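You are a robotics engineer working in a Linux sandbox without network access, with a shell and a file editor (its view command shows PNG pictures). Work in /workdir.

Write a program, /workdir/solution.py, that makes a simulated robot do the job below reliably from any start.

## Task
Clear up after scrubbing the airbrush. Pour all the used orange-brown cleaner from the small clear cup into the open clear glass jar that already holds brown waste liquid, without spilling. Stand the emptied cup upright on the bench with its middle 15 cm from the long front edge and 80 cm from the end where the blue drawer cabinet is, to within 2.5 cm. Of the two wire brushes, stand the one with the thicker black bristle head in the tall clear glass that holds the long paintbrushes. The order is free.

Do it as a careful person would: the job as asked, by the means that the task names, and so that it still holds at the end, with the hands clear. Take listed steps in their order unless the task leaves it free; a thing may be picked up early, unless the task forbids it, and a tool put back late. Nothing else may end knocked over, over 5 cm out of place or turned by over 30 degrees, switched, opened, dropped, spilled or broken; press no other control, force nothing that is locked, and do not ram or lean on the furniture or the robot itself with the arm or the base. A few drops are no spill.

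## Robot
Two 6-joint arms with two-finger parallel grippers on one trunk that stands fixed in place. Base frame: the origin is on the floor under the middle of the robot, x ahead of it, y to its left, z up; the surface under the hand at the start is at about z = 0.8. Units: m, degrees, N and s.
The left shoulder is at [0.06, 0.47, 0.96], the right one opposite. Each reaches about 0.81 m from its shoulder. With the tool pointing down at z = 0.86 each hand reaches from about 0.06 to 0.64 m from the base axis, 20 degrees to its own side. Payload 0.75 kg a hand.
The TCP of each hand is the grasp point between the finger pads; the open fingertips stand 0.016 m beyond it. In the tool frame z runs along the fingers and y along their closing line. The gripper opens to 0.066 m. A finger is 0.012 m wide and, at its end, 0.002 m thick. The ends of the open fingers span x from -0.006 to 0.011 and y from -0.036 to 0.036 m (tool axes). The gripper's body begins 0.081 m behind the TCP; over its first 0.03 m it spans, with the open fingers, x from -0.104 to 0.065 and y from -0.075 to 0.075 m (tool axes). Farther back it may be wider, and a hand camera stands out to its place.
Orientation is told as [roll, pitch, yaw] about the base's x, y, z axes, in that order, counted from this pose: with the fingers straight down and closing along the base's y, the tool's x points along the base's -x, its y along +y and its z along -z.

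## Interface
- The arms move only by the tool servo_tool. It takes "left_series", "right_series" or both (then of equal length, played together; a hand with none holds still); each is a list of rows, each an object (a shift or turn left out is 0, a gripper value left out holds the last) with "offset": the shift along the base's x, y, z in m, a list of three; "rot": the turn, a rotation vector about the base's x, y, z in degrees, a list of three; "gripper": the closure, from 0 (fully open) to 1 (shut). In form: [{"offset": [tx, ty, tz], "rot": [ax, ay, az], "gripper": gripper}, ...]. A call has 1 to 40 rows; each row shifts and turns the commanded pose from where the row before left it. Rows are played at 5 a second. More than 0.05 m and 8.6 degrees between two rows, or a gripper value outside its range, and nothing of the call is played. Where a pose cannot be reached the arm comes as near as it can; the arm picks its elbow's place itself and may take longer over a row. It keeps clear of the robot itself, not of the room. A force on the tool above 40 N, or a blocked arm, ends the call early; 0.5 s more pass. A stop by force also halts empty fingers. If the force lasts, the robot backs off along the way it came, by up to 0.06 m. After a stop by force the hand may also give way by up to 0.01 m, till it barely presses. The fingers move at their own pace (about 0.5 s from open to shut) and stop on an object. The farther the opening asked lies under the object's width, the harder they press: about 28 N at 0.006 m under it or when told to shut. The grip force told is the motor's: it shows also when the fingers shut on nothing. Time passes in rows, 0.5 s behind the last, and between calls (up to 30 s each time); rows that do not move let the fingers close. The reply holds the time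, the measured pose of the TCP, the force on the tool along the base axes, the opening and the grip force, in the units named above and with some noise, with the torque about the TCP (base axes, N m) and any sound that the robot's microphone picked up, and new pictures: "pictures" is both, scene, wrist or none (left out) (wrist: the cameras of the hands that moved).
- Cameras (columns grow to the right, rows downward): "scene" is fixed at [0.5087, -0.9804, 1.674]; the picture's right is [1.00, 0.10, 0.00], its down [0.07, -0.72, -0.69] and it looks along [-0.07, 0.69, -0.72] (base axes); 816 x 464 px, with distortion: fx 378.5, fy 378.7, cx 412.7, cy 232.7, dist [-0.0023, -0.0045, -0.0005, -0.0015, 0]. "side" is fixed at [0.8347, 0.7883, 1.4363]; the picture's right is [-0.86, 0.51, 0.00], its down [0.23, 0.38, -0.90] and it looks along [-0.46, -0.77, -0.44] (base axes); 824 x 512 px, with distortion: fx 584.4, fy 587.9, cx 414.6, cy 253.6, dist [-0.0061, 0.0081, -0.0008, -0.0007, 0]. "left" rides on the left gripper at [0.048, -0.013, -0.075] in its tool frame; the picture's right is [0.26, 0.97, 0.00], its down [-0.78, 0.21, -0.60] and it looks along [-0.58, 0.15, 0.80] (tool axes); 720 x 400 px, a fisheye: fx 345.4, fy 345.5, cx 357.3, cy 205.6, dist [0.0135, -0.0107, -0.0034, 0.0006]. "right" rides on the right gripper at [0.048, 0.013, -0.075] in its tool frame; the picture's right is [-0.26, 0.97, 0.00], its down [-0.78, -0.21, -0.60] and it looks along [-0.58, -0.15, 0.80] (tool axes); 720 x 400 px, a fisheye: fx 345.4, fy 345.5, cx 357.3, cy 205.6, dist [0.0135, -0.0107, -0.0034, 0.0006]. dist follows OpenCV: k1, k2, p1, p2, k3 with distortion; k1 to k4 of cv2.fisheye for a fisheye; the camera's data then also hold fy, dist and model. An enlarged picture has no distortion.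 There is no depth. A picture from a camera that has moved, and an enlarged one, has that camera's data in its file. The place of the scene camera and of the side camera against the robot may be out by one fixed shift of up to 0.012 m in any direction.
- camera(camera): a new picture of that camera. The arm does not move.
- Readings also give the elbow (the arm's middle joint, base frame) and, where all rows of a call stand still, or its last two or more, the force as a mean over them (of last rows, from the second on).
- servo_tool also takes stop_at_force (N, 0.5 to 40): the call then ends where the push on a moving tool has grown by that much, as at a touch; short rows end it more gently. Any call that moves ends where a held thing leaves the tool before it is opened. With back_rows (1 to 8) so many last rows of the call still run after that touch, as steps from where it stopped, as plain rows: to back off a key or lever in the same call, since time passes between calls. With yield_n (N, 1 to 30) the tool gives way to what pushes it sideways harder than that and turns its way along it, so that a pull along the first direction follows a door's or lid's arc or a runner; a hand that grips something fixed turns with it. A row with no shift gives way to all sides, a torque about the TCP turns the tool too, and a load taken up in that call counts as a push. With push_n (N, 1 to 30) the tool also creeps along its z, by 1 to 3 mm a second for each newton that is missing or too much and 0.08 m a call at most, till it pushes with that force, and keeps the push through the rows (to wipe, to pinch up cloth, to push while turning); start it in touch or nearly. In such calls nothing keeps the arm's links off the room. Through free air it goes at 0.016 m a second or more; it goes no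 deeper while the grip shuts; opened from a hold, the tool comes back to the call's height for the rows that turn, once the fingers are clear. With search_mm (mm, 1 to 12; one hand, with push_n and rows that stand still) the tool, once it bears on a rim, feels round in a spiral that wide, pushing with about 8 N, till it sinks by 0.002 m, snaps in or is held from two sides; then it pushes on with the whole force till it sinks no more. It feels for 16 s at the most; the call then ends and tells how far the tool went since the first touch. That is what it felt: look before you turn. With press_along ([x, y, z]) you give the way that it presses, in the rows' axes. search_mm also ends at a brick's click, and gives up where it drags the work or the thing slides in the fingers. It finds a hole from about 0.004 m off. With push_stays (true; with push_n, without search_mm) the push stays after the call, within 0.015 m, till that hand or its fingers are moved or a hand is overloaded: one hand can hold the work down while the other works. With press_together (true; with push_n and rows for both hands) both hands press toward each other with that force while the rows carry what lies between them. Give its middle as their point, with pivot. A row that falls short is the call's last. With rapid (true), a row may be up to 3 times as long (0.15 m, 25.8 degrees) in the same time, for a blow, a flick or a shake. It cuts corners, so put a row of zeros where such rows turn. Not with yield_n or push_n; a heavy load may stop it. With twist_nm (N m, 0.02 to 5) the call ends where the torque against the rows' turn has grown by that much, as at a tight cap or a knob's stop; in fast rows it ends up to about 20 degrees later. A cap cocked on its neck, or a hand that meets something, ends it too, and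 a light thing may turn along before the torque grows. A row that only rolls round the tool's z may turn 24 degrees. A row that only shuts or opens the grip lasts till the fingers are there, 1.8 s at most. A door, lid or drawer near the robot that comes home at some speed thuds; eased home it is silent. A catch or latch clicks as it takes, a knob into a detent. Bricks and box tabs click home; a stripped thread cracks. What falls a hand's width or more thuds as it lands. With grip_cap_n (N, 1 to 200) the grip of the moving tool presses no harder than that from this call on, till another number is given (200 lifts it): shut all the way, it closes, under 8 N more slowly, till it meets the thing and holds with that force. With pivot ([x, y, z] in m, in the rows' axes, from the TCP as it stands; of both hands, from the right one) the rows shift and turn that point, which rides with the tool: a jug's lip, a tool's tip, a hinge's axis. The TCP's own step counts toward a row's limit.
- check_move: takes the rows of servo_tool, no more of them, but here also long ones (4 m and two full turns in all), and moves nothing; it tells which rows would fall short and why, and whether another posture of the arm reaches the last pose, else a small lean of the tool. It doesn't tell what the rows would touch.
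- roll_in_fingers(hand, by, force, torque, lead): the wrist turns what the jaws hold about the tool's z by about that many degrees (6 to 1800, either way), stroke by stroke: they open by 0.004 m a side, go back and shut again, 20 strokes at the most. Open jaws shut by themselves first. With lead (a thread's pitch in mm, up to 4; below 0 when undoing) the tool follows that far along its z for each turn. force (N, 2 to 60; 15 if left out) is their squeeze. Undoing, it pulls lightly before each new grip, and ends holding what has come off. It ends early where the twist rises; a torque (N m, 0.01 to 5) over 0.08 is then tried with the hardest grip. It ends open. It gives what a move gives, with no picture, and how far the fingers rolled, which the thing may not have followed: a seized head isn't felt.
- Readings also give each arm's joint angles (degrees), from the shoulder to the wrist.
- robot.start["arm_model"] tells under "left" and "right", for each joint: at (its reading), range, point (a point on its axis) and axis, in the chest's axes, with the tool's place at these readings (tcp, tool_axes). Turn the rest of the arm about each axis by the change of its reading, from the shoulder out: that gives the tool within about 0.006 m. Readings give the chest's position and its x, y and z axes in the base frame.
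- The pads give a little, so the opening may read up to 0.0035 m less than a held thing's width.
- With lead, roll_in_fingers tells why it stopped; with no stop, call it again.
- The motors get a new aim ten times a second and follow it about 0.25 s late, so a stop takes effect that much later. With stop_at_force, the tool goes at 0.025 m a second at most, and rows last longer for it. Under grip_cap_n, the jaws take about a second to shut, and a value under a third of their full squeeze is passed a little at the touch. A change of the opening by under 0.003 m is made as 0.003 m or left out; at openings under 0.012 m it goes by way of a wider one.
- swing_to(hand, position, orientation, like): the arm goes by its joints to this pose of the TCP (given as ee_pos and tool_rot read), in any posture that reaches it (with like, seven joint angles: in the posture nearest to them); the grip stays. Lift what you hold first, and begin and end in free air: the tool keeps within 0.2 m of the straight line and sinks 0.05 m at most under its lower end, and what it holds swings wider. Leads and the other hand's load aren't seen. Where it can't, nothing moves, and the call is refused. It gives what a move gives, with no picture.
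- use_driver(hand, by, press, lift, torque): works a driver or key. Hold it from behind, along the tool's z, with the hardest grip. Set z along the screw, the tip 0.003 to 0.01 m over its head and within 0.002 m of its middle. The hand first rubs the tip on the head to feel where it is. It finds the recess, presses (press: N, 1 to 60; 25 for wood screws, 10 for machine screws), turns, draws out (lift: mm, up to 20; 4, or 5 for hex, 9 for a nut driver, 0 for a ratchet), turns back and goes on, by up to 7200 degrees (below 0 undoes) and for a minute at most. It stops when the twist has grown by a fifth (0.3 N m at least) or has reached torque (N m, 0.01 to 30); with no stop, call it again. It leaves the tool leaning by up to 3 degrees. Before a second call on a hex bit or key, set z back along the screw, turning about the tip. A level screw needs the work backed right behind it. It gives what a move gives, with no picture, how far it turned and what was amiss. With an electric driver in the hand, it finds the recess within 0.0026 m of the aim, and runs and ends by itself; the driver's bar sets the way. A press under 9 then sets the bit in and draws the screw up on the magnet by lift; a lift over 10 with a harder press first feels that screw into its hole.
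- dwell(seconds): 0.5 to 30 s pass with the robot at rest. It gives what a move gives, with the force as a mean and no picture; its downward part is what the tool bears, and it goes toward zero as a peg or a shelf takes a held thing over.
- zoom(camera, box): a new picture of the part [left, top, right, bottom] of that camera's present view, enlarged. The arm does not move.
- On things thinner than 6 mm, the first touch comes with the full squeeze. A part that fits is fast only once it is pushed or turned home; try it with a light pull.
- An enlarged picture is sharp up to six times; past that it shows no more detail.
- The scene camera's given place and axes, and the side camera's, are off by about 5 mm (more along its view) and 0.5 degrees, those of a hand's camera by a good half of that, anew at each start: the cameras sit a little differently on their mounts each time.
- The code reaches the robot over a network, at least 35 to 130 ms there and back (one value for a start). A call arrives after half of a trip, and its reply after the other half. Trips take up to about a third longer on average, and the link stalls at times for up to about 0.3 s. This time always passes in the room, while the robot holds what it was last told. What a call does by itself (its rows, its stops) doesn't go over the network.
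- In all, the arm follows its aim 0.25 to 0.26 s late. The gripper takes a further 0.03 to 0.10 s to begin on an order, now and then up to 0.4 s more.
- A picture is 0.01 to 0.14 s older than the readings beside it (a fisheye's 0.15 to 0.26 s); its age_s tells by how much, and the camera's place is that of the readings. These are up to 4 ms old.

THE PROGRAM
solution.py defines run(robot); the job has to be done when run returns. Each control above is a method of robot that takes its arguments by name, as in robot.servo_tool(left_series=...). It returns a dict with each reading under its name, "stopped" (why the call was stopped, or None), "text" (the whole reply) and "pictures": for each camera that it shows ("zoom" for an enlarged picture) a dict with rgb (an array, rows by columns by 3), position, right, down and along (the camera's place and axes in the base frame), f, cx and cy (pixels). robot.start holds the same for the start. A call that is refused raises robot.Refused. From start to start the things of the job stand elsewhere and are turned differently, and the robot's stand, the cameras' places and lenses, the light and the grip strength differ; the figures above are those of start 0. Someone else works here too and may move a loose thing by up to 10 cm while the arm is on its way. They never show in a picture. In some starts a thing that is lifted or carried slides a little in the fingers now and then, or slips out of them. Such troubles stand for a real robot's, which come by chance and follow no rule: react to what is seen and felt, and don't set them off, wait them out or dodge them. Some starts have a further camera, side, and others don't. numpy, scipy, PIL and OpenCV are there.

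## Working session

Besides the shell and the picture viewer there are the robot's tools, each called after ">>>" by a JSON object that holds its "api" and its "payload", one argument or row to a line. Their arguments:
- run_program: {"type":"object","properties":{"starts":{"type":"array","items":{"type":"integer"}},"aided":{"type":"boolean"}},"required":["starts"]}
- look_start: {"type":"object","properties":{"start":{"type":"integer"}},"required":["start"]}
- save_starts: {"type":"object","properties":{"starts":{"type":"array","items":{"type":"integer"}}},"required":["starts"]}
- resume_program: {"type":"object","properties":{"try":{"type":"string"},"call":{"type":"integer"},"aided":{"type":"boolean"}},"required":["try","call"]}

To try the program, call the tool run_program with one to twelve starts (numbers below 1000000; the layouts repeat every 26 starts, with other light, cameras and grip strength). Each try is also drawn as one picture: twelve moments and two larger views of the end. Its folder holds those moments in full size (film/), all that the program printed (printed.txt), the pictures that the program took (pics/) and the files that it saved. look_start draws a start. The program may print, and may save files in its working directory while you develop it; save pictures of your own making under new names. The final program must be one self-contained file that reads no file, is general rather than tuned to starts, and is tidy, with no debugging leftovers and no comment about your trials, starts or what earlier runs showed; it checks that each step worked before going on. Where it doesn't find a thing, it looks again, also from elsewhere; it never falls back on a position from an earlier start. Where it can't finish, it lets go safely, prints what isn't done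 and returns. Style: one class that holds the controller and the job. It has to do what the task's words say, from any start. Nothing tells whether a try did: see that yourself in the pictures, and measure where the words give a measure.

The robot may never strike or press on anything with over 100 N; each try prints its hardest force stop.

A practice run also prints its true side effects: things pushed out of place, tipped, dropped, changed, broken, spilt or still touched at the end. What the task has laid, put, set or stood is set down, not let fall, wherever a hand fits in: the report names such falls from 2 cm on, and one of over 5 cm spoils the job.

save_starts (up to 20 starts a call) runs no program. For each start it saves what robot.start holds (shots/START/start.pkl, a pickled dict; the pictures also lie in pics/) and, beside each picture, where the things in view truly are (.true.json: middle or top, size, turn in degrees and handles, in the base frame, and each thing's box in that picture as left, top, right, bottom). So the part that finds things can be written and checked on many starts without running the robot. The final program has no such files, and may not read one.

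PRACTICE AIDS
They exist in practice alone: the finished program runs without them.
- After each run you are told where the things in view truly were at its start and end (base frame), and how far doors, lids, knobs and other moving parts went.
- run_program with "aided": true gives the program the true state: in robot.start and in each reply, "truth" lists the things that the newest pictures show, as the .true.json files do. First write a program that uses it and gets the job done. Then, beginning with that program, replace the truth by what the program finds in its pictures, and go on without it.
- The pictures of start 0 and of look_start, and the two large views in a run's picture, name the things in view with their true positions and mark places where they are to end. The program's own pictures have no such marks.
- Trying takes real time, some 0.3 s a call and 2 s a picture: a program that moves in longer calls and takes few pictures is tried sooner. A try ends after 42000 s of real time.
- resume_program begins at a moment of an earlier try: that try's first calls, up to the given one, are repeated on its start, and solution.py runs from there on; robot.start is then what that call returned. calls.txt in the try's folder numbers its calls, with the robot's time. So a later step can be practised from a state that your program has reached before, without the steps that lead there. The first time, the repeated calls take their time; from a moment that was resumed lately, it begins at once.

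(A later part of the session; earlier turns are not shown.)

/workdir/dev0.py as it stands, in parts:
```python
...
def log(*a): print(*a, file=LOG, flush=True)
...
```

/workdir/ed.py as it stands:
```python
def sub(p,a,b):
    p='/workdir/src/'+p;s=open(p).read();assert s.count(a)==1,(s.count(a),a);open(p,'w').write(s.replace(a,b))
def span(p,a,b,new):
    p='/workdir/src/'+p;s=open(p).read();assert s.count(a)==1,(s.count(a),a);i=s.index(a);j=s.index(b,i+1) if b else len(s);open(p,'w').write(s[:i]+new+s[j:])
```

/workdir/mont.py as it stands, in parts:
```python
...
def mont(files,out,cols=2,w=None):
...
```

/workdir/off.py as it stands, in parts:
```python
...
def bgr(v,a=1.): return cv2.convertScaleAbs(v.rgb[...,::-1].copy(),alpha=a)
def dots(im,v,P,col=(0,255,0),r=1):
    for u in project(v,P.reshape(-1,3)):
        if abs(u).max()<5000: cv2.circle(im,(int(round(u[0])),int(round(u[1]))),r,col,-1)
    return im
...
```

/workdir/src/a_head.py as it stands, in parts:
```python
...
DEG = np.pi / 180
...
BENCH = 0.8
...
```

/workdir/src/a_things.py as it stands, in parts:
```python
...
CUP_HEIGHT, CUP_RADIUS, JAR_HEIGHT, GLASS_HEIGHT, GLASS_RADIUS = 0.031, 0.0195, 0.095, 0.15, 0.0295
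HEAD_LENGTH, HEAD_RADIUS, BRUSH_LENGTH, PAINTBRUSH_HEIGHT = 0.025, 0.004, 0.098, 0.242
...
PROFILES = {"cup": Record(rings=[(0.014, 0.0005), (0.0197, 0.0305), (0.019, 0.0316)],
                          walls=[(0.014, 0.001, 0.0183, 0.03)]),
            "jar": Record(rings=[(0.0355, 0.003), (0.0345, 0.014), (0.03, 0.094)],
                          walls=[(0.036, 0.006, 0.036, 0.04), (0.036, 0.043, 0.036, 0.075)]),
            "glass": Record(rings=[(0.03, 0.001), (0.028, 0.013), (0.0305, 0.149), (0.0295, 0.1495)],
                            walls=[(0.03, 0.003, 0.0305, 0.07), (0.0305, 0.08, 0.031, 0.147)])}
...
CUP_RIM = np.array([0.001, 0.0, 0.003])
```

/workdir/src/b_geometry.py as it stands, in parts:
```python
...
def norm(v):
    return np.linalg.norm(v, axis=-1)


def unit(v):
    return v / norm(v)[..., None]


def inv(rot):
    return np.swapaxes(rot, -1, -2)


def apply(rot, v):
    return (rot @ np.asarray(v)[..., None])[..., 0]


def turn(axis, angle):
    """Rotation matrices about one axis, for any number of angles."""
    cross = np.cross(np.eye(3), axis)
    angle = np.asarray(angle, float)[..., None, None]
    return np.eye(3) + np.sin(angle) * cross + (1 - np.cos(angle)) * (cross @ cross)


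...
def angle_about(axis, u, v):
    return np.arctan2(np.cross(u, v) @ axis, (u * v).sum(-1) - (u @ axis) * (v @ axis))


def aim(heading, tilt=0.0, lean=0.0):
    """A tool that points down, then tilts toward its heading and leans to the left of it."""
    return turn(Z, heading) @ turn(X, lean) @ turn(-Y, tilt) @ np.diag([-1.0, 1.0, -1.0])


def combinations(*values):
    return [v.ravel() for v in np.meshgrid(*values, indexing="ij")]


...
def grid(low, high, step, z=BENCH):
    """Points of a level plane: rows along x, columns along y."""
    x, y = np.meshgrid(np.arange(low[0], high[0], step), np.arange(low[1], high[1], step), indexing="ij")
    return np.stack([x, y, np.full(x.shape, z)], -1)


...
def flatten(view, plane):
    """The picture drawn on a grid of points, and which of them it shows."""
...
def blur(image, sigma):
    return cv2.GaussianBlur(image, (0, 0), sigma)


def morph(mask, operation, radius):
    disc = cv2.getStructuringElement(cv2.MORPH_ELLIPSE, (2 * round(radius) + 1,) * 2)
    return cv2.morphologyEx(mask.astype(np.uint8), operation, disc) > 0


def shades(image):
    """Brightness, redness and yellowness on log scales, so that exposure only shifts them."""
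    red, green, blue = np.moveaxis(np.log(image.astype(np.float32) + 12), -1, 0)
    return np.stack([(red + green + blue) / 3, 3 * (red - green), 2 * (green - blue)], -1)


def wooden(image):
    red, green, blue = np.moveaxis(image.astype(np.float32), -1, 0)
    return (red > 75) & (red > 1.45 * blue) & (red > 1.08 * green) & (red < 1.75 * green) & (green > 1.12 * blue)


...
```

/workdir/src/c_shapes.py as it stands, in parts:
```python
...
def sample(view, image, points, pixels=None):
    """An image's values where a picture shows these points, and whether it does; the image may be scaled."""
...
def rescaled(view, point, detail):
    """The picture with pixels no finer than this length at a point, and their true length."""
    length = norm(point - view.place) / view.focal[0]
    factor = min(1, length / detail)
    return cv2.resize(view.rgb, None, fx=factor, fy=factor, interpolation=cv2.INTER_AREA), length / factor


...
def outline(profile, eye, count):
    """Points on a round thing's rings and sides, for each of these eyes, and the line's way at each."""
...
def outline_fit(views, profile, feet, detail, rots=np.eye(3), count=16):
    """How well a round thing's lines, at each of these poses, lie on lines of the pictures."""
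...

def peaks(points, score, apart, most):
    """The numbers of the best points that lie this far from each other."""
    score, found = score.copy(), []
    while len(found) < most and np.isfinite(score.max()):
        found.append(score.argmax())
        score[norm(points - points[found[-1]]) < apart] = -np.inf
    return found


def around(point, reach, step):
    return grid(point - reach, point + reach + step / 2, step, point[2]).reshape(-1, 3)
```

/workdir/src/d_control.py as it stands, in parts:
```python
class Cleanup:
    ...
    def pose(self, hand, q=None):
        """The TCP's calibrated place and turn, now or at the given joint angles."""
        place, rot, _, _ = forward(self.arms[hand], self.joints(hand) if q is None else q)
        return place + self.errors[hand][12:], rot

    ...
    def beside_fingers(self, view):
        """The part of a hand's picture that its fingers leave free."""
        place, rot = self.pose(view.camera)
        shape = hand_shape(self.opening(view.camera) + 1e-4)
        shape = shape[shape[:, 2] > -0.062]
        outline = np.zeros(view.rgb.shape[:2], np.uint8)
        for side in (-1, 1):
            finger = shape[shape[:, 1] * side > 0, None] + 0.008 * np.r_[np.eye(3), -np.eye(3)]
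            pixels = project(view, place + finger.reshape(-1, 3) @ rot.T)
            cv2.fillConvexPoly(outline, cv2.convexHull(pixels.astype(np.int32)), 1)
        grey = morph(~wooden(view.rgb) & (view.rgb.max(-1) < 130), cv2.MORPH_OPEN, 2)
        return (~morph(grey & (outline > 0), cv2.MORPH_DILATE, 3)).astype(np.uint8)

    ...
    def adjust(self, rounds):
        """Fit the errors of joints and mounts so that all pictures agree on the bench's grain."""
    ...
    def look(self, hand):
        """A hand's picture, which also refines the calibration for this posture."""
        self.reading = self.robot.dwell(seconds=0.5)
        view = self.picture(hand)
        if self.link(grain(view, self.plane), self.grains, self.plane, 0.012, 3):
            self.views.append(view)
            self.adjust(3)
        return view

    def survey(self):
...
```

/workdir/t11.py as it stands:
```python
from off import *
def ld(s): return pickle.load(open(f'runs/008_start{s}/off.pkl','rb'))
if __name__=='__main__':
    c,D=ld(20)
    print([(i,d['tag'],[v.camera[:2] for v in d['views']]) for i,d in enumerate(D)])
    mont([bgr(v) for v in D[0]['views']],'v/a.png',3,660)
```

View /workdir/v/a.png

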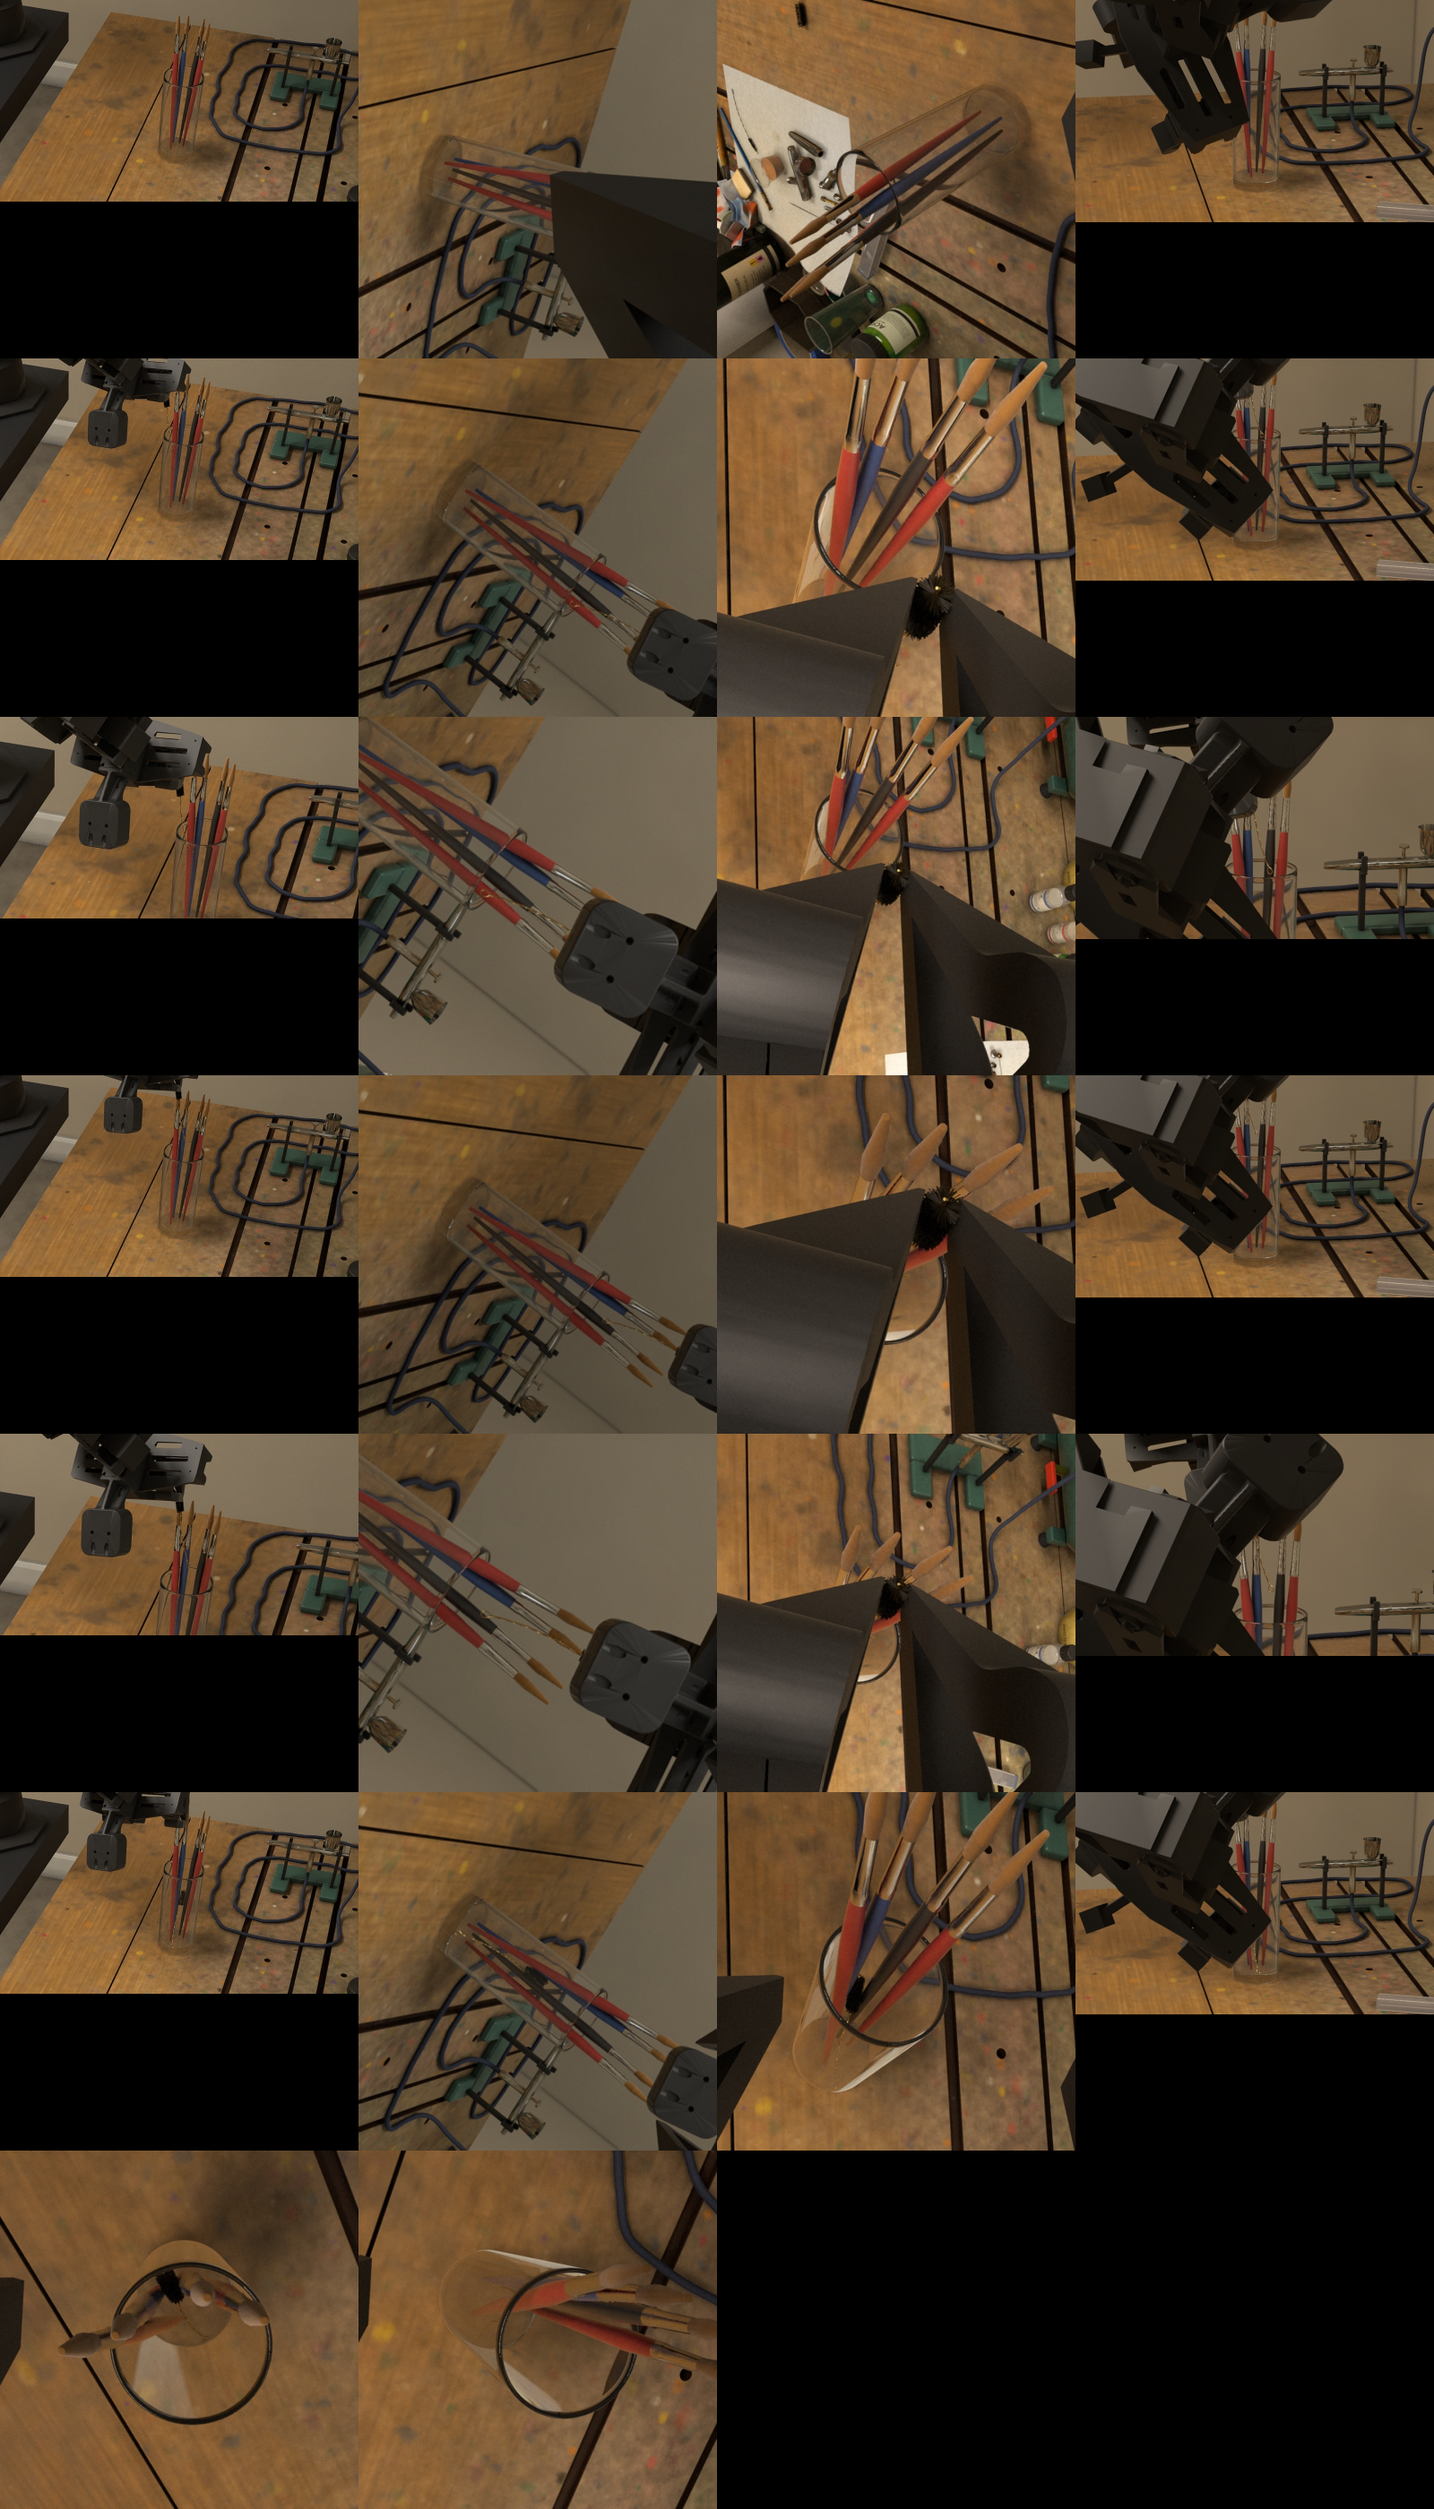

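```bash
cd /workdir && python3 - <<'E'
from ed import *
sub('b_geometry.py','''    return (red > 75) & (red > 1.45 * blue) & (red > 1.08 * green) & (red < 1.75 * green) & (green > 1.12 * blue)
''','''    return (red > 75) & (red > 1.8 * blue) & (red > 1.05 * green) & (red < 1.75 * green)


def painted(image):
    """Where a picture has the red, blue or black of a paintbrush's handle."""
    red, green, blue = np.moveaxis(image.astype(np.float32), -1, 0)
    return (red > 1.75 * green) | (blue > 0.95 * green) & (red < 150) | (red < 0.5 * np.percentile(red, 80))
''')
sub('d_control.py','''        return (~morph(grey & (outline > 0), cv2.MORPH_DILATE, 3)).astype(np.uint8)''','''        hidden = morph(grey & (outline > 0), cv2.MORPH_DILATE, 3)
        if view.fisheye:
            hidden |= norm(np.indices(hidden.T.shape).T - view.centre) > hidden.shape[1] / 2 - 10
        return (~hidden).astype(np.uint8)''')
sub('d_control.py','"""The part of a hand\'s picture that its fingers leave free."""','"""The part of a hand\'s picture that its fingers and the lens\'s rim leave free."""')
sub('d_control.py','''            self.adjust(3)
''','''            self.adjust(3)
            self.arms[hand].drift = view.error.copy()
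''')
sub('c_shapes.py','''def peaks(''','''def tone(view, point, sigma):
    """A picture's brightness on a log scale, smoothed over this length at a point."""
    image, length = rescaled(view, point, sigma / 2)
    return np.log(blur(image.max(-1).astype(np.float32), sigma / length) + 8)


def dark_spots(views, points):
    """How much the pictures agree that something small and black is at these points."""
    total, shown = 0.0, 1.0
    for view in views:
        level = tone(view, points.mean(0), 0.005)
        uu, uv, vv = (cv2.Sobel(level, -1, *order) / 4 for order in ((2, 0), (1, 1), (0, 2)))
        pit, seen = sample(view, (uu + vv) / 2 - np.hypot((uu - vv) / 2, uv), points)
        total, shown = total + np.tanh(pit / 0.03) * seen, shown + seen
    return total / shown


def head_fit(views, heads, ways):
    """How clearly a black bristle head, at each of these middles and ways, stands out in the pictures."""
    heads, ways = (part[:, None] for part in np.broadcast_arrays(heads, ways))
    sign, spread = (part[:, None] for part in combinations([-1, 1], [-0.75, -0.25, 0.25, 0.75]))
    total, shown = np.zeros((2, len(views), len(heads)))
    for number, view in enumerate(views):
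        level, sight = tone(view, heads.mean((0, 1)), 0.0007), unit(heads - view.place)
        across = unit(np.cross(sight, ways))
        along = np.cross(across, sight)
        bulge = 0.9 * HEAD_RADIUS * np.abs((sight * ways).sum(-1, keepdims=True))
        sides = sign * HEAD_RADIUS * across + spread * HEAD_LENGTH / 2 * ways
        ends = sign * (HEAD_LENGTH / 2 * ways + bulge * along) + 0.6 * spread * HEAD_RADIUS * across
        rim, out = heads + np.hstack([sides, ends]), np.hstack([sign * across, sign * along])
        (inner, seen), (outer, _) = sample(view, level, rim - 0.0014 * out), sample(view, level, rim + 0.0014 * out)
        total[number], shown[number] = (np.tanh(outer - inner) * seen).mean(-1), seen.mean(-1)
    return total, shown


def sparkle(views, head, way):
    """How much of the glitter of a twisted wire shows on this side of a lying bristle head."""
    along, aside = np.arange(0.015, 0.07, 0.0003), np.arange(-0.007, 0.007, 0.0003)
    plane = head + 0.003 * Z + along[:, None, None] * way + aside[:, None] * np.cross(Z, way)
    amounts = []
    for view in views:
        image, seen = flatten(view, plane)
        level = blur(shades(image)[..., 0], 0.8)
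        ripple = cv2.blur(np.abs(level - cv2.blur(level, (1, 7))), (3, 13))
        amounts.append(np.median((ripple * morph(seen, cv2.MORPH_ERODE, 4)).max(1)))
    return np.array(amounts)


def peaks(''')
E
cat > t14.py <<'E'
from t11 import *
for s in (2,3,6,20):
    c,D=ld(s);W=D[0]['views'];t=time.time()
    def tb(d):
        t=d['truth']['brush'];w=turn(Z,(t['yaw']-90)*DEG)@X;return np.r_[t['centre'][:2],BENCH+.004]-.0355*w,w
    p,w=tb(D[0]);G=grid((.2,-.6),(.78,.5),.003,BENCH+.004).reshape(-1,3);S=dark_spots(W,G);o=''
    def fit(V,p,r=.008):
        g=around(p,r,.001);k,a=combinations(range(len(g)),np.arange(0,180,6)*DEG);ws=turn(Z,a)@X;T,N=head_fit(V,g[k],ws);sc=T.sum(0)/(N.sum(0)+(len(V)>1)+1e-3 if len(V)>1 else 1);j=sc.argmax();return g[k[j]],ws[j],sc[j]
    for k in peaks(G,S,.02,5):
        g,u,sc=fit(W,G[k],.005);o+=f' | {((g-p)[:2]*1e3).round()} {S[k]:.2f} {sc:.2f}'
    print(s,o,time.time()-t)
    for d in D:
        if d['tag']=='confirm brush':
            p,w=tb(d);o=''
            for v in d['views']:
                g,u,sc=fit([v],p,.012);u=u*np.sign(u@w);o+=f' | {v.camera[:2]} {((g-p)[:2]*1e3).round()} {angle_about(Z,w,u)/DEG:.0f} {sc:.2f} sp {sparkle([v],g-.004*Z,u)[0]*1e3:.0f}/{sparkle([v],g-.004*Z,-u)[0]*1e3:.0f}'
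            print('   ',o)
E
python3 t14.py
```

```text
2  | [-3. 10.] 0.66 0.37 | [143.  81.] 0.65 0.33 | [ 246. -216.] 0.55 0.27 | [241.  77.] 0.54 0.24 | [283.  74.] 0.53 0.21 1.434584379196167
     | sc [-1.  8.] 12 0.71 sp 14/11 | ri [-1. -0.] 12 0.73 sp 9/7 | le [-7. 11.] -6 0.70 sp 72/10 | si [-2.  5.] -6 0.77 sp 122/15
     | sc [-1.  8.] 12 0.71 sp 14/12 | ri [-5.  9.] 6 0.69 sp 83/6 | le [-7.  9.] -12 0.69 sp 55/10 | si [-2.  5.] -6 0.75 sp 126/15
     | sc [-1.  7.] 12 0.54 sp 17/14 | ri [-5.  9.] -6 0.66 sp 69/7 | le [-7.  9.] -6 0.70 sp 64/11 | si [-2.  5.] -6 0.75 sp 132/17
     | sc [-11.   9.] -64 0.13 sp 9/10 | ri [-1.  5.] 14 0.09 sp 70/6 | le [  6. -10.] -76 0.24 sp 15/15 | si [-9.  4.] -88 0.09 sp 8/9
     | sc [-11.   9.] -64 0.13 sp 10/9 | ri [-11.   4.] -82 0.09 sp 6/7 | le [4. 7.] 14 0.12 sp 11/0 | si [-9.  5.] -88 0.08 sp 7/9
     | sc [-11.   9.] -64 0.13 sp 9/9 | ri [-12.   5.] -82 0.12 sp 5/6 | le [4. 7.] 14 0.10 sp 11/0 | si [-9.  5.] -88 0.08 sp 8/11
     | sc [-2.  7.] 6 0.76 sp 41/10 | ri [5. 7.] -18 0.04 sp 0/5 | le [-6.  6.] -0 0.74 sp 102/12 | si [-4.  5.] -0 0.82 sp 14/8
     | sc [-3.  6.] -0 0.76 sp 50/9 | ri [-5. -4.] -0 0.77 sp 13/4 | le [-5.  4.] -0 0.89 sp 63/9 | si [-4.  4.] -0 0.82 sp 15/7
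     | sc [-3.  7.] 6 0.72 sp 54/17 | ri [-5. -2.] -0 0.70 sp 15/8 | le [-5.  4.] -0 0.86 sp 31/19 | si [-4.  5.] 6 0.76 sp 16/13
3  | [-0.  2.] 0.66 0.40 | [146.  71.] 0.61 0.31 | [161.  -5.] 0.55 0.18 | [ 242. -228.] 0.53 0.25 | [205.   7.] 0.50 0.18 1.3892192840576172
     | sc [ 1. -1.] 12 0.67 sp 9/7 | ri [ 6. 11.] 12 0.75 sp 9/7 | le [-3.  3.] -0 0.70 sp 107/11 | si [-1. -2.] -6 0.78 sp 144/5
     | sc [ 0. -0.] 6 0.67 sp 81/8 | ri [ 5. 11.] 12 0.76 sp 9/7 | le [-2.  1.] 6 0.75 sp 47/8 | si [-1. -2.] -6 0.77 sp 147/6
     | sc [ 0. -0.] 12 0.59 sp 11/9 | ri [ 5. 11.] -12 0.70 sp 51/7 | le [-3.  1.] -0 0.73 sp 77/10 | si [-1. -2.] -6 0.75 sp 147/6
     | sc [1. 0.] 7 0.73 sp 79/6 | ri [ 5. 12.] 7 0.82 sp 56/6 | le [-1.  1.] 1 0.78 sp 86/9 | si [ 0. -2.] 13 0.84 sp 6/4
     | sc [1. 0.] 7 0.72 sp 91/6 | ri [ 3. 11.] 7 0.80 sp 62/5 | le [-2.  0.] 1 0.90 sp 36/7 | si [ 0. -2.] 13 0.84 sp 6/4
     | sc [1. 0.] 13 0.71 sp 7/32 | ri [ 3. 10.] 7 0.79 sp 46/15 | le [-2.  0.] 1 0.92 sp 28/8 | si [ 0. -2.] 13 0.83 sp 6/13
6  | [147.  74.] 0.57 0.24 | [-2.  4.] 0.55 0.37 | [ 148. -214.] 0.45 0.31 | [287. 350.] 0.44 0.22 | [ 246. -226.] 0.43 0.22 1.3469812870025635
     | sc [0. 3.] -12 0.72 sp 30/8 | ri [-4. -2.] 6 0.75 sp 60/5 | le [0. 3.] -0 0.72 sp 110/11 | si [ 0. -1.] 6 0.76 sp 98/5
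     | sc [0. 3.] -12 0.73 sp 29/12 | ri [-4.  4.] -0 0.85 sp 81/4 | le [0. 3.] -6 0.71 sp 115/15 | si [ 0. -1.] 6 0.75 sp 101/6
     | sc [-2.  2.] 12 0.63 sp 17/13 | ri [-6.  4.] -0 0.78 sp 80/4 | le [-1.  4.] -6 0.67 sp 106/15 | si [ 0. -1.] 6 0.73 sp 78/6
     | sc [2. 3.] 2 0.79 sp 42/10 | ri [-2.  6.] 2 0.80 sp 90/6 | le [1. 2.] -4 0.79 sp 55/7 | si [2. 2.] -4 0.88 sp 39/4
     | sc [4. 3.] -4 0.45 sp 22/32 | ri [-1.  2.] 2 0.89 sp 32/18 | le [2. 3.] -4 0.77 sp 53/10 | si [2. 1.] -4 0.90 sp 35/4
     | sc [12.  9.] -16 0.23 sp 26/15 | ri [-2.  4.] 2 0.92 sp 14/18 | le [2. 4.] -4 0.72 sp 51/16 | si [2. 1.] -4 0.91 sp 36/4
20  | [143.  69.] 0.66 0.29 | [ 240. -230.] 0.63 0.28 | [-4.  1.] 0.59 0.34 | [243. 511.] 0.59 0.20 | [159.  -6.] 0.57 0.21 1.3591444492340088
     | sc [-4.  2.] 6 0.76 sp 103/6 | ri [-2.  0.] -12 0.74 sp 51/12 | le [ 5. -8.] 90 0.41 sp 9/9 | si [-2. -4.] 18 0.27 sp 11/12
     | sc [-5.  2.] -0 0.74 sp 102/7 | ri [-7. -1.] -0 0.74 sp 79/8 | le [ 4. -9.] 84 0.33 sp 13/13 | si [-3. -2.] -24 0.19 sp 23/24
     | sc [-5.  2.] -0 0.71 sp 95/7 | ri [-6. -1.] -0 0.75 sp 86/9 | le [ 4. -8.] 84 0.31 sp 14/11 | si [-2. -3.] -24 0.16 sp 33/24
     | sc [-3.  1.] -4 0.78 sp 129/119 | ri [-2. -2.] 2 0.78 sp 100/7 | le [ 0. -5.] -4 0.89 sp 25/4 | si [-1. -2.] 2 0.83 sp 47/6
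     | sc [-1.  1.] -16 0.58 sp 4/4 | ri [-1. -2.] 2 0.75 sp 71/8 | le [-1. -1.] 2 0.87 sp 28/5 | si [-1. -2.] 8 0.82 sp 15/6
     | sc [-12.  -9.] -28 0.52 sp 11/10 | ri [-1. -3.] 2 0.73 sp 75/22 | le [-1. -1.] 2 0.87 sp 11/9 | si [-1. -2.] 8 0.77 sp 14/13
```

```bash
cd /workdir && cat > t15.py <<'E'
from t11 import *
for s in (2,3,6,20):
    c,D=ld(s)
    for d in D:
        n=d['tag'].split()[-1]
        if d['tag'].startswith('confirm') and n!='brush':
            p=np.r_[d['truth'][n]['centre'][:2],BENCH];o=''
            for v in d['views']:
                def fit(p):
                    g=around(p,.016,.002);T,N=outline_fit([v],PROFILES[n],g,.0012);g=around(g[T[0].argmax()],.002,.0005);T,N=outline_fit([v],PROFILES[n],g,.0006);j=T[0].argmax();return g[j],T[0,j],N[0,j]
                g,t,nn=fit(p);f=max(fit(p+.035*x)[1] for x in (X,-X,Y,-Y))
                o+=f' | {v.camera[:2]} {((g-p)[:2]*1e3).round()} {t:.2f}/{nn:.1f} f{f:.2f}'
            print(s,n,o)
E
python3 t15.py
```

```text
2 cup  | sc [ 1. 12.] 0.60/1.0 f0.20 | ri [0. 4.] 0.55/1.0 f0.20 | le [-7. 15.] 0.59/1.0 f0.57 | si [-1.  9.] 0.58/1.0 f0.38
2 jar  | sc [ 3. 11.] 0.66/1.0 f0.49 | ri [3. 5.] 0.71/1.0 f0.36 | le [-3. 10.] 0.36/0.7 f0.27 | si [ 3. 11.] 0.65/1.0 f0.43
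2 glass  | sc [0. 7.] 0.56/1.0 f0.28 | ri [ 1. -4.] 0.49/1.0 f0.19 | le [-6.  9.] 0.49/0.8 f0.27 | si [-2.  6.] 0.49/1.0 f0.27
2 glass  | sc [-1.  8.] 0.55/1.0 f0.29 | ri [-2. -4.] 0.44/1.0 f0.23 | le [2. 8.] 0.29/0.5 f0.19 | si [-2.  6.] 0.53/1.0 f0.33
2 glass  | sc [0. 7.] 0.57/1.0 f0.28 | ri [-2. -2.] 0.44/1.0 f0.24 | le [11. 15.] 0.05/0.3 f0.09 | si [-2.  6.] 0.50/1.0 f0.30
2 cup  | sc [ 1. 12.] 0.60/1.0 f0.23 | ri [-5. 12.] 0.52/1.0 f0.22 | le [-3. 10.] 0.52/1.0 f0.37 | si [-1.  9.] 0.56/1.0 f0.36
2 cup  | sc [ 1. 12.] 0.30/1.0 f0.21 | ri [-7. 10.] 0.55/1.0 f0.21 | le [-4. 11.] 0.52/1.0 f0.38 | si [-1.  9.] 0.58/1.0 f0.38
2 jar  | sc [ 3. 11.] 0.49/1.0 f0.46 | le [-2.  4.] 0.36/1.0 f0.26 | si [ 3. 11.] 0.66/1.0 f0.43
2 jar  | sc [ 3. 11.] 0.54/1.0 f0.47 | ri [2. 9.] 0.55/1.0 f0.38 | le [-1.  1.] 0.34/1.0 f0.25 | si [ 3. 12.] 0.61/1.0 f0.47
2 cup  | sc [4. 7.] 0.56/1.0 f0.24 | ri [-3.  9.] 0.72/1.0 f0.24 | le [ 4. 13.] 0.39/1.0 f0.32 | si [3. 4.] 0.47/1.0 f0.20
3 cup  | sc [1. 2.] 0.60/1.0 f0.23 | ri [12. 10.] 0.55/1.0 f0.29 | le [-3.  1.] 0.59/1.0 f0.27 | si [2. 2.] 0.59/1.0 f0.29
3 jar  | sc [1. 2.] 0.74/1.0 f0.40 | ri [6. 7.] 0.25/0.4 f0.13 | le [-2. 11.] 0.04/0.1 f0.04 | si [1. 2.] 0.66/1.0 f0.43
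3 glass  | sc [3. 1.] 0.53/1.0 f0.26 | ri [11. 18.] 0.23/0.6 f0.25 | le [-1.  3.] 0.47/1.0 f0.26 | si [2. 3.] 0.36/1.0 f0.20
3 glass  | sc [3. 1.] 0.49/1.0 f0.27 | ri [  2. -10.] 0.24/1.0 f0.25 | le [4. 2.] 0.25/0.5 f0.27 | si [3. 3.] 0.38/1.0 f0.18
3 glass  | sc [3. 1.] 0.51/1.0 f0.24 | ri [ 3. -5.] 0.21/1.0 f0.30 | le [1. 4.] 0.04/0.1 f0.10 | si [3. 4.] 0.38/1.0 f0.19
3 cup  | sc [1. 2.] 0.61/1.0 f0.27 | ri [2. 1.] 0.48/1.0 f0.21 | le [-1. -0.] 0.51/1.0 f0.38 | si [2. 2.] 0.60/1.0 f0.29
3 cup  | sc [2. 1.] 0.35/1.0 f0.19 | ri [3. 1.] 0.45/1.0 f0.22 | le [-1.  1.] 0.43/1.0 f0.31 | si [1. 1.] 0.52/1.0 f0.29
3 jar  | sc [1. 2.] 0.71/1.0 f0.40 | le [-1. -6.] 0.48/1.0 f0.33 | si [1. 2.] 0.66/1.0 f0.42
3 jar  | sc [1. 2.] 0.72/1.0 f0.38 | ri [1. 1.] 0.56/1.0 f0.23 | le [-2. -6.] 0.51/1.0 f0.30 | si [1. 2.] 0.66/1.0 f0.42
3 cup  | sc [2. 0.] 0.62/1.0 f0.27 | ri [-1.  2.] 0.80/1.0 f0.22 | le [-2.  1.] 0.56/1.0 f0.18 | si [ 0. -1.] 0.55/1.0 f0.19
6 cup  | sc [2. 5.] 0.54/1.0 f0.37 | ri [-3. -2.] 0.57/1.0 f0.19 | le [3. 4.] 0.62/1.0 f0.36 | si [2. 0.] 0.55/1.0 f0.34
6 jar  | sc [3. 3.] 0.71/1.0 f0.34 | ri [1. 0.] 0.60/0.9 f0.28 | le [-1. 18.] 0.06/0.1 f0.06 | si [3. 4.] 0.74/1.0 f0.49
6 glass  | sc [1. 4.] 0.51/1.0 f0.20 | ri [-1.  0.] 0.25/0.4 f0.21 | le [3. 3.] 0.49/1.0 f0.23 | si [1. 6.] 0.50/1.0 f0.28
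6 glass  | sc [1. 4.] 0.48/1.0 f0.22 | ri [-2.  4.] 0.17/0.5 f0.32 | le [1. 1.] 0.44/1.0 f0.28 | si [1. 6.] 0.50/1.0 f0.28
6 glass  | sc [1. 4.] 0.50/1.0 f0.24 | ri [-18. -14.] 0.13/0.5 f0.15 | le [1. 1.] 0.43/1.0 f0.28 | si [1. 6.] 0.50/1.0 f0.27
6 cup  | sc [2. 4.] 0.53/1.0 f0.34 | ri [-1.  6.] 0.54/1.0 f0.21 | le [7. 1.] 0.61/1.0 f0.43 | si [2. 0.] 0.54/1.0 f0.34
6 cup  | sc [3. 6.] 0.39/1.0 f0.42 | ri [-2.  6.] 0.50/1.0 f0.24 | le [6. 3.] 0.55/1.0 f0.43 | si [2. 0.] 0.48/1.0 f0.30
6 jar  | sc [3. 3.] 0.66/1.0 f0.31 | le [ 7. -5.] 0.55/1.0 f0.36 | si [3. 4.] 0.71/1.0 f0.47
6 jar  | sc [3. 3.] 0.65/1.0 f0.33 | ri [2. 3.] 0.55/1.0 f0.22 | le [ 6. -4.] 0.55/1.0 f0.34 | si [3. 4.] 0.73/1.0 f0.45
6 cup  | sc [2. 2.] 0.61/1.0 f0.14 | ri [2. 3.] 0.71/1.0 f0.21 | le [3. 1.] 0.50/1.0 f0.19 | si [3. 0.] 0.51/1.0 f0.20
20 cup  | sc [-5.  1.] 0.60/1.0 f0.27 | ri [-0.  1.] 0.52/1.0 f0.21 | le [ 2. -7.] 0.58/1.0 f0.31 | si [-4.  0.] 0.55/1.0 f0.31
20 jar  | sc [-4.  1.] 0.72/1.0 f0.37 | ri [-1.  2.] 0.67/1.0 f0.33 | le [ 0. 18.] 0.29/0.9 f0.30 | si [-3.  2.] 0.60/1.0 f0.42
20 glass  | sc [-4.  2.] 0.57/1.0 f0.25 | ri [-1.  1.] 0.45/1.0 f0.19 | le [ 1. -3.] 0.58/1.0 f0.32 | si [-3. -0.] 0.55/1.0 f0.26
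20 glass  | sc [  8. -12.] 0.16/1.0 f0.22 | ri [-1. -8.] 0.45/1.0 f0.25 | le [-3. -2.] 0.18/0.4 f0.16 | si [-2. -2.] 0.54/1.0 f0.26
20 glass  | sc [-4.  0.] 0.42/1.0 f0.26 | ri [-1. -8.] 0.46/1.0 f0.25 | le [-7.  2.] 0.09/0.2 f0.14 | si [-2. -1.] 0.55/1.0 f0.24
20 cup  | sc [-4.  1.] 0.64/1.0 f0.31 | ri [-4.  0.] 0.54/1.0 f0.25 | le [ 3. -8.] 0.56/1.0 f0.34 | si [-4.  1.] 0.54/1.0 f0.33
20 cup  | sc [-4.  1.] 0.50/1.0 f0.25 | ri [-4. -1.] 0.48/1.0 f0.22 | le [ 3. -7.] 0.45/1.0 f0.24 | si [-4.  1.] 0.47/1.0 f0.33
20 jar  | sc [-4.  1.] 0.66/1.0 f0.36 | le [-2. 18.] 0.29/1.0 f0.32 | si [-2.  1.] 0.58/1.0 f0.42
20 jar  | sc [-4.  1.] 0.65/1.0 f0.35 | ri [-3.  1.] 0.60/1.0 f0.30 | le [-2. 18.] 0.30/1.0 f0.32 | si [-2.  1.] 0.59/1.0 f0.44
20 cup  | sc [-2.  3.] 0.62/1.0 f0.23 | ri [-4. -1.] 0.79/1.0 f0.26 | le [ 0. -2.] 0.58/1.0 f0.32 | si [-1. -2.] 0.59/1.0 f0.17
```

```bash
cd /workdir && cat > t16.py <<'E'
from t11 import *
ims=[]
for s in (2,3,6,20):
    c,D=ld(s)
    for d in D:
        if d['tag']=='hand cup':
            v=d['views'][0];h=d['hand'];p,R=c.pose(h,v.q+c.errors[h][:6]);t=time.time()
            x=np.r_[CUP_RIM,42*DEG]
            for st in (.002,.001,.0005):
                o=x+np.transpose(combinations(*[np.arange(-3,4)*st]*3,np.arange(-3,4)*st*40))
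                rots=R@inv(aim(0.,o[:,3]));feet=p+o[:,:3]@R.T-CUP_HEIGHT*rots[...,2]
                T,N=outline_fit([v],PROFILES['cup'],feet,.5*st,rots);sc=T[0]/(N[0]+.15);j=sc.argmax();x=o[j]
            tr=d['truth']['cup'];pp,RR=d['poses'][h]
            print(s,x[:3]*1e3,x[3]/DEG,round(sc[j],2),N[0,j].round(2),'tilt',np.arccos(rots[j,2,2])/DEG,tr['tilt'],((tr['centre']-pp)@RR*1e3).round(1),((feet[j]+.016*rots[j,:,2]-p)@R*1e3).round(1),round(time.time()-t,1))
            P=outline(PROFILES['cup'],apply(inv(rots[j:j+1]),v.place-feet[j:j+1]),16)[0][0]@rots[j].T+feet[j]
            ims.append(dots(bgr(v,1.3),v,P,r=2))
mont(ims,'v/a.png',4,440)
E
python3 t16.py
```

```text
2 [-5.5  0.   7.5] 40.854084409738356 0.53 0.8 tilt 0.3835425124825514 1 [  9.1 -10.4  13.2] [ 4.3 -0.  18.8] 0.2
2 [-5.5  1.   7.5] 39.70816881947671 0.5 0.77 tilt 4.474189002710971 2 [ 7.6  7.9 14.3] [ 4.1  1.  19. ] 0.1
2 [-4.   1.   4.5] 33.978590868168475 0.42 0.79 tilt 111.12907974338789 119 [ 9.2  9.1 25.3] [ 4.4  1.  16.9] 0.1
2 [-3.   0.5  1.5] 36.27042204869177 0.41 0.85 tilt 5.330680244686431 1 [ 8.3 -8.7 15.6] [ 5.9  0.5 13.6] 0.1
3 [-4.   1.   5.5] 35.124506458430126 0.5 0.52 tilt 6.560144452396752 4 [ 9.7  1.  11.9] [ 4.6  1.  17.8] 0.1
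3 [-2.   1.5  1.5] 37.416337638953415 0.51 0.66 tilt 6.817536019310098 5 [ 7.3  0.7 13.2] [ 7.1  1.5 13.4] 0.1
3 [-3.   1.5  1.5] 39.70816881947671 0.39 0.75 tilt 117.45341601517582 117 [ 5.5 -1.1 11.5] [ 6.6  1.5 13. ] 0.1
3 [-4.5  1.5  8.5] 42.0 0.41 0.79 tilt 0.20261925828399344 4 [ 8.7  1.3 11.1] [ 5.5  1.5 19.6] 0.1
6 [-1.   0.5  4. ] 36.27042204869177 0.53 0.8 tilt 5.240005372381694 1 [10.7 -3.2 14.5] [ 7.9  0.5 16.1] 0.1
6 [-1.5  0.5  4. ] 39.70816881947671 0.47 0.9 tilt 4.682847275159539 3 [ 6.8 -2.8 18.9] [ 8.1  0.5 15.5] 0.1
6 [0. 0. 1.] 35.124506458430126 0.41 0.88 tilt 112.50388523621669 119 [ 9.9 -2.  12.7] [ 8.6  0.  13.3] 0.1
6 [-2.5  0.5  8.5] 44.291831180523296 0.41 0.95 tilt 2.8967948894445392 0 [11.4 -3.6 15.6] [ 8.   0.5 19.2] 0.1
20 [ 0. -1. 11.] 45.43774677078494 0.47 0.71 tilt 4.037531966385884 1 [10.8  0.6 14. ] [10.7 -1.  21.5] 0.2
20 [ 3.  -0.5  3. ] 31.686759687645182 0.45 0.64 tilt 13.422700021200628 6 [11.6  1.8 11.8] [10.9 -0.5 15.8] 0.2
20 [ 1.  -1.5  4. ] 32.83267527790683 0.41 0.88 tilt 110.25664922543349 109 [12.1  1.8  6.8] [ 9.1 -1.5 16.6] 0.2
20 [ 1.  -0.5  3.5] 35.124506458430126 0.49 0.84 tilt 6.96206590997857 10 [ 9.  -0.6  9.6] [ 9.6 -0.5 15.8] 0.2
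```

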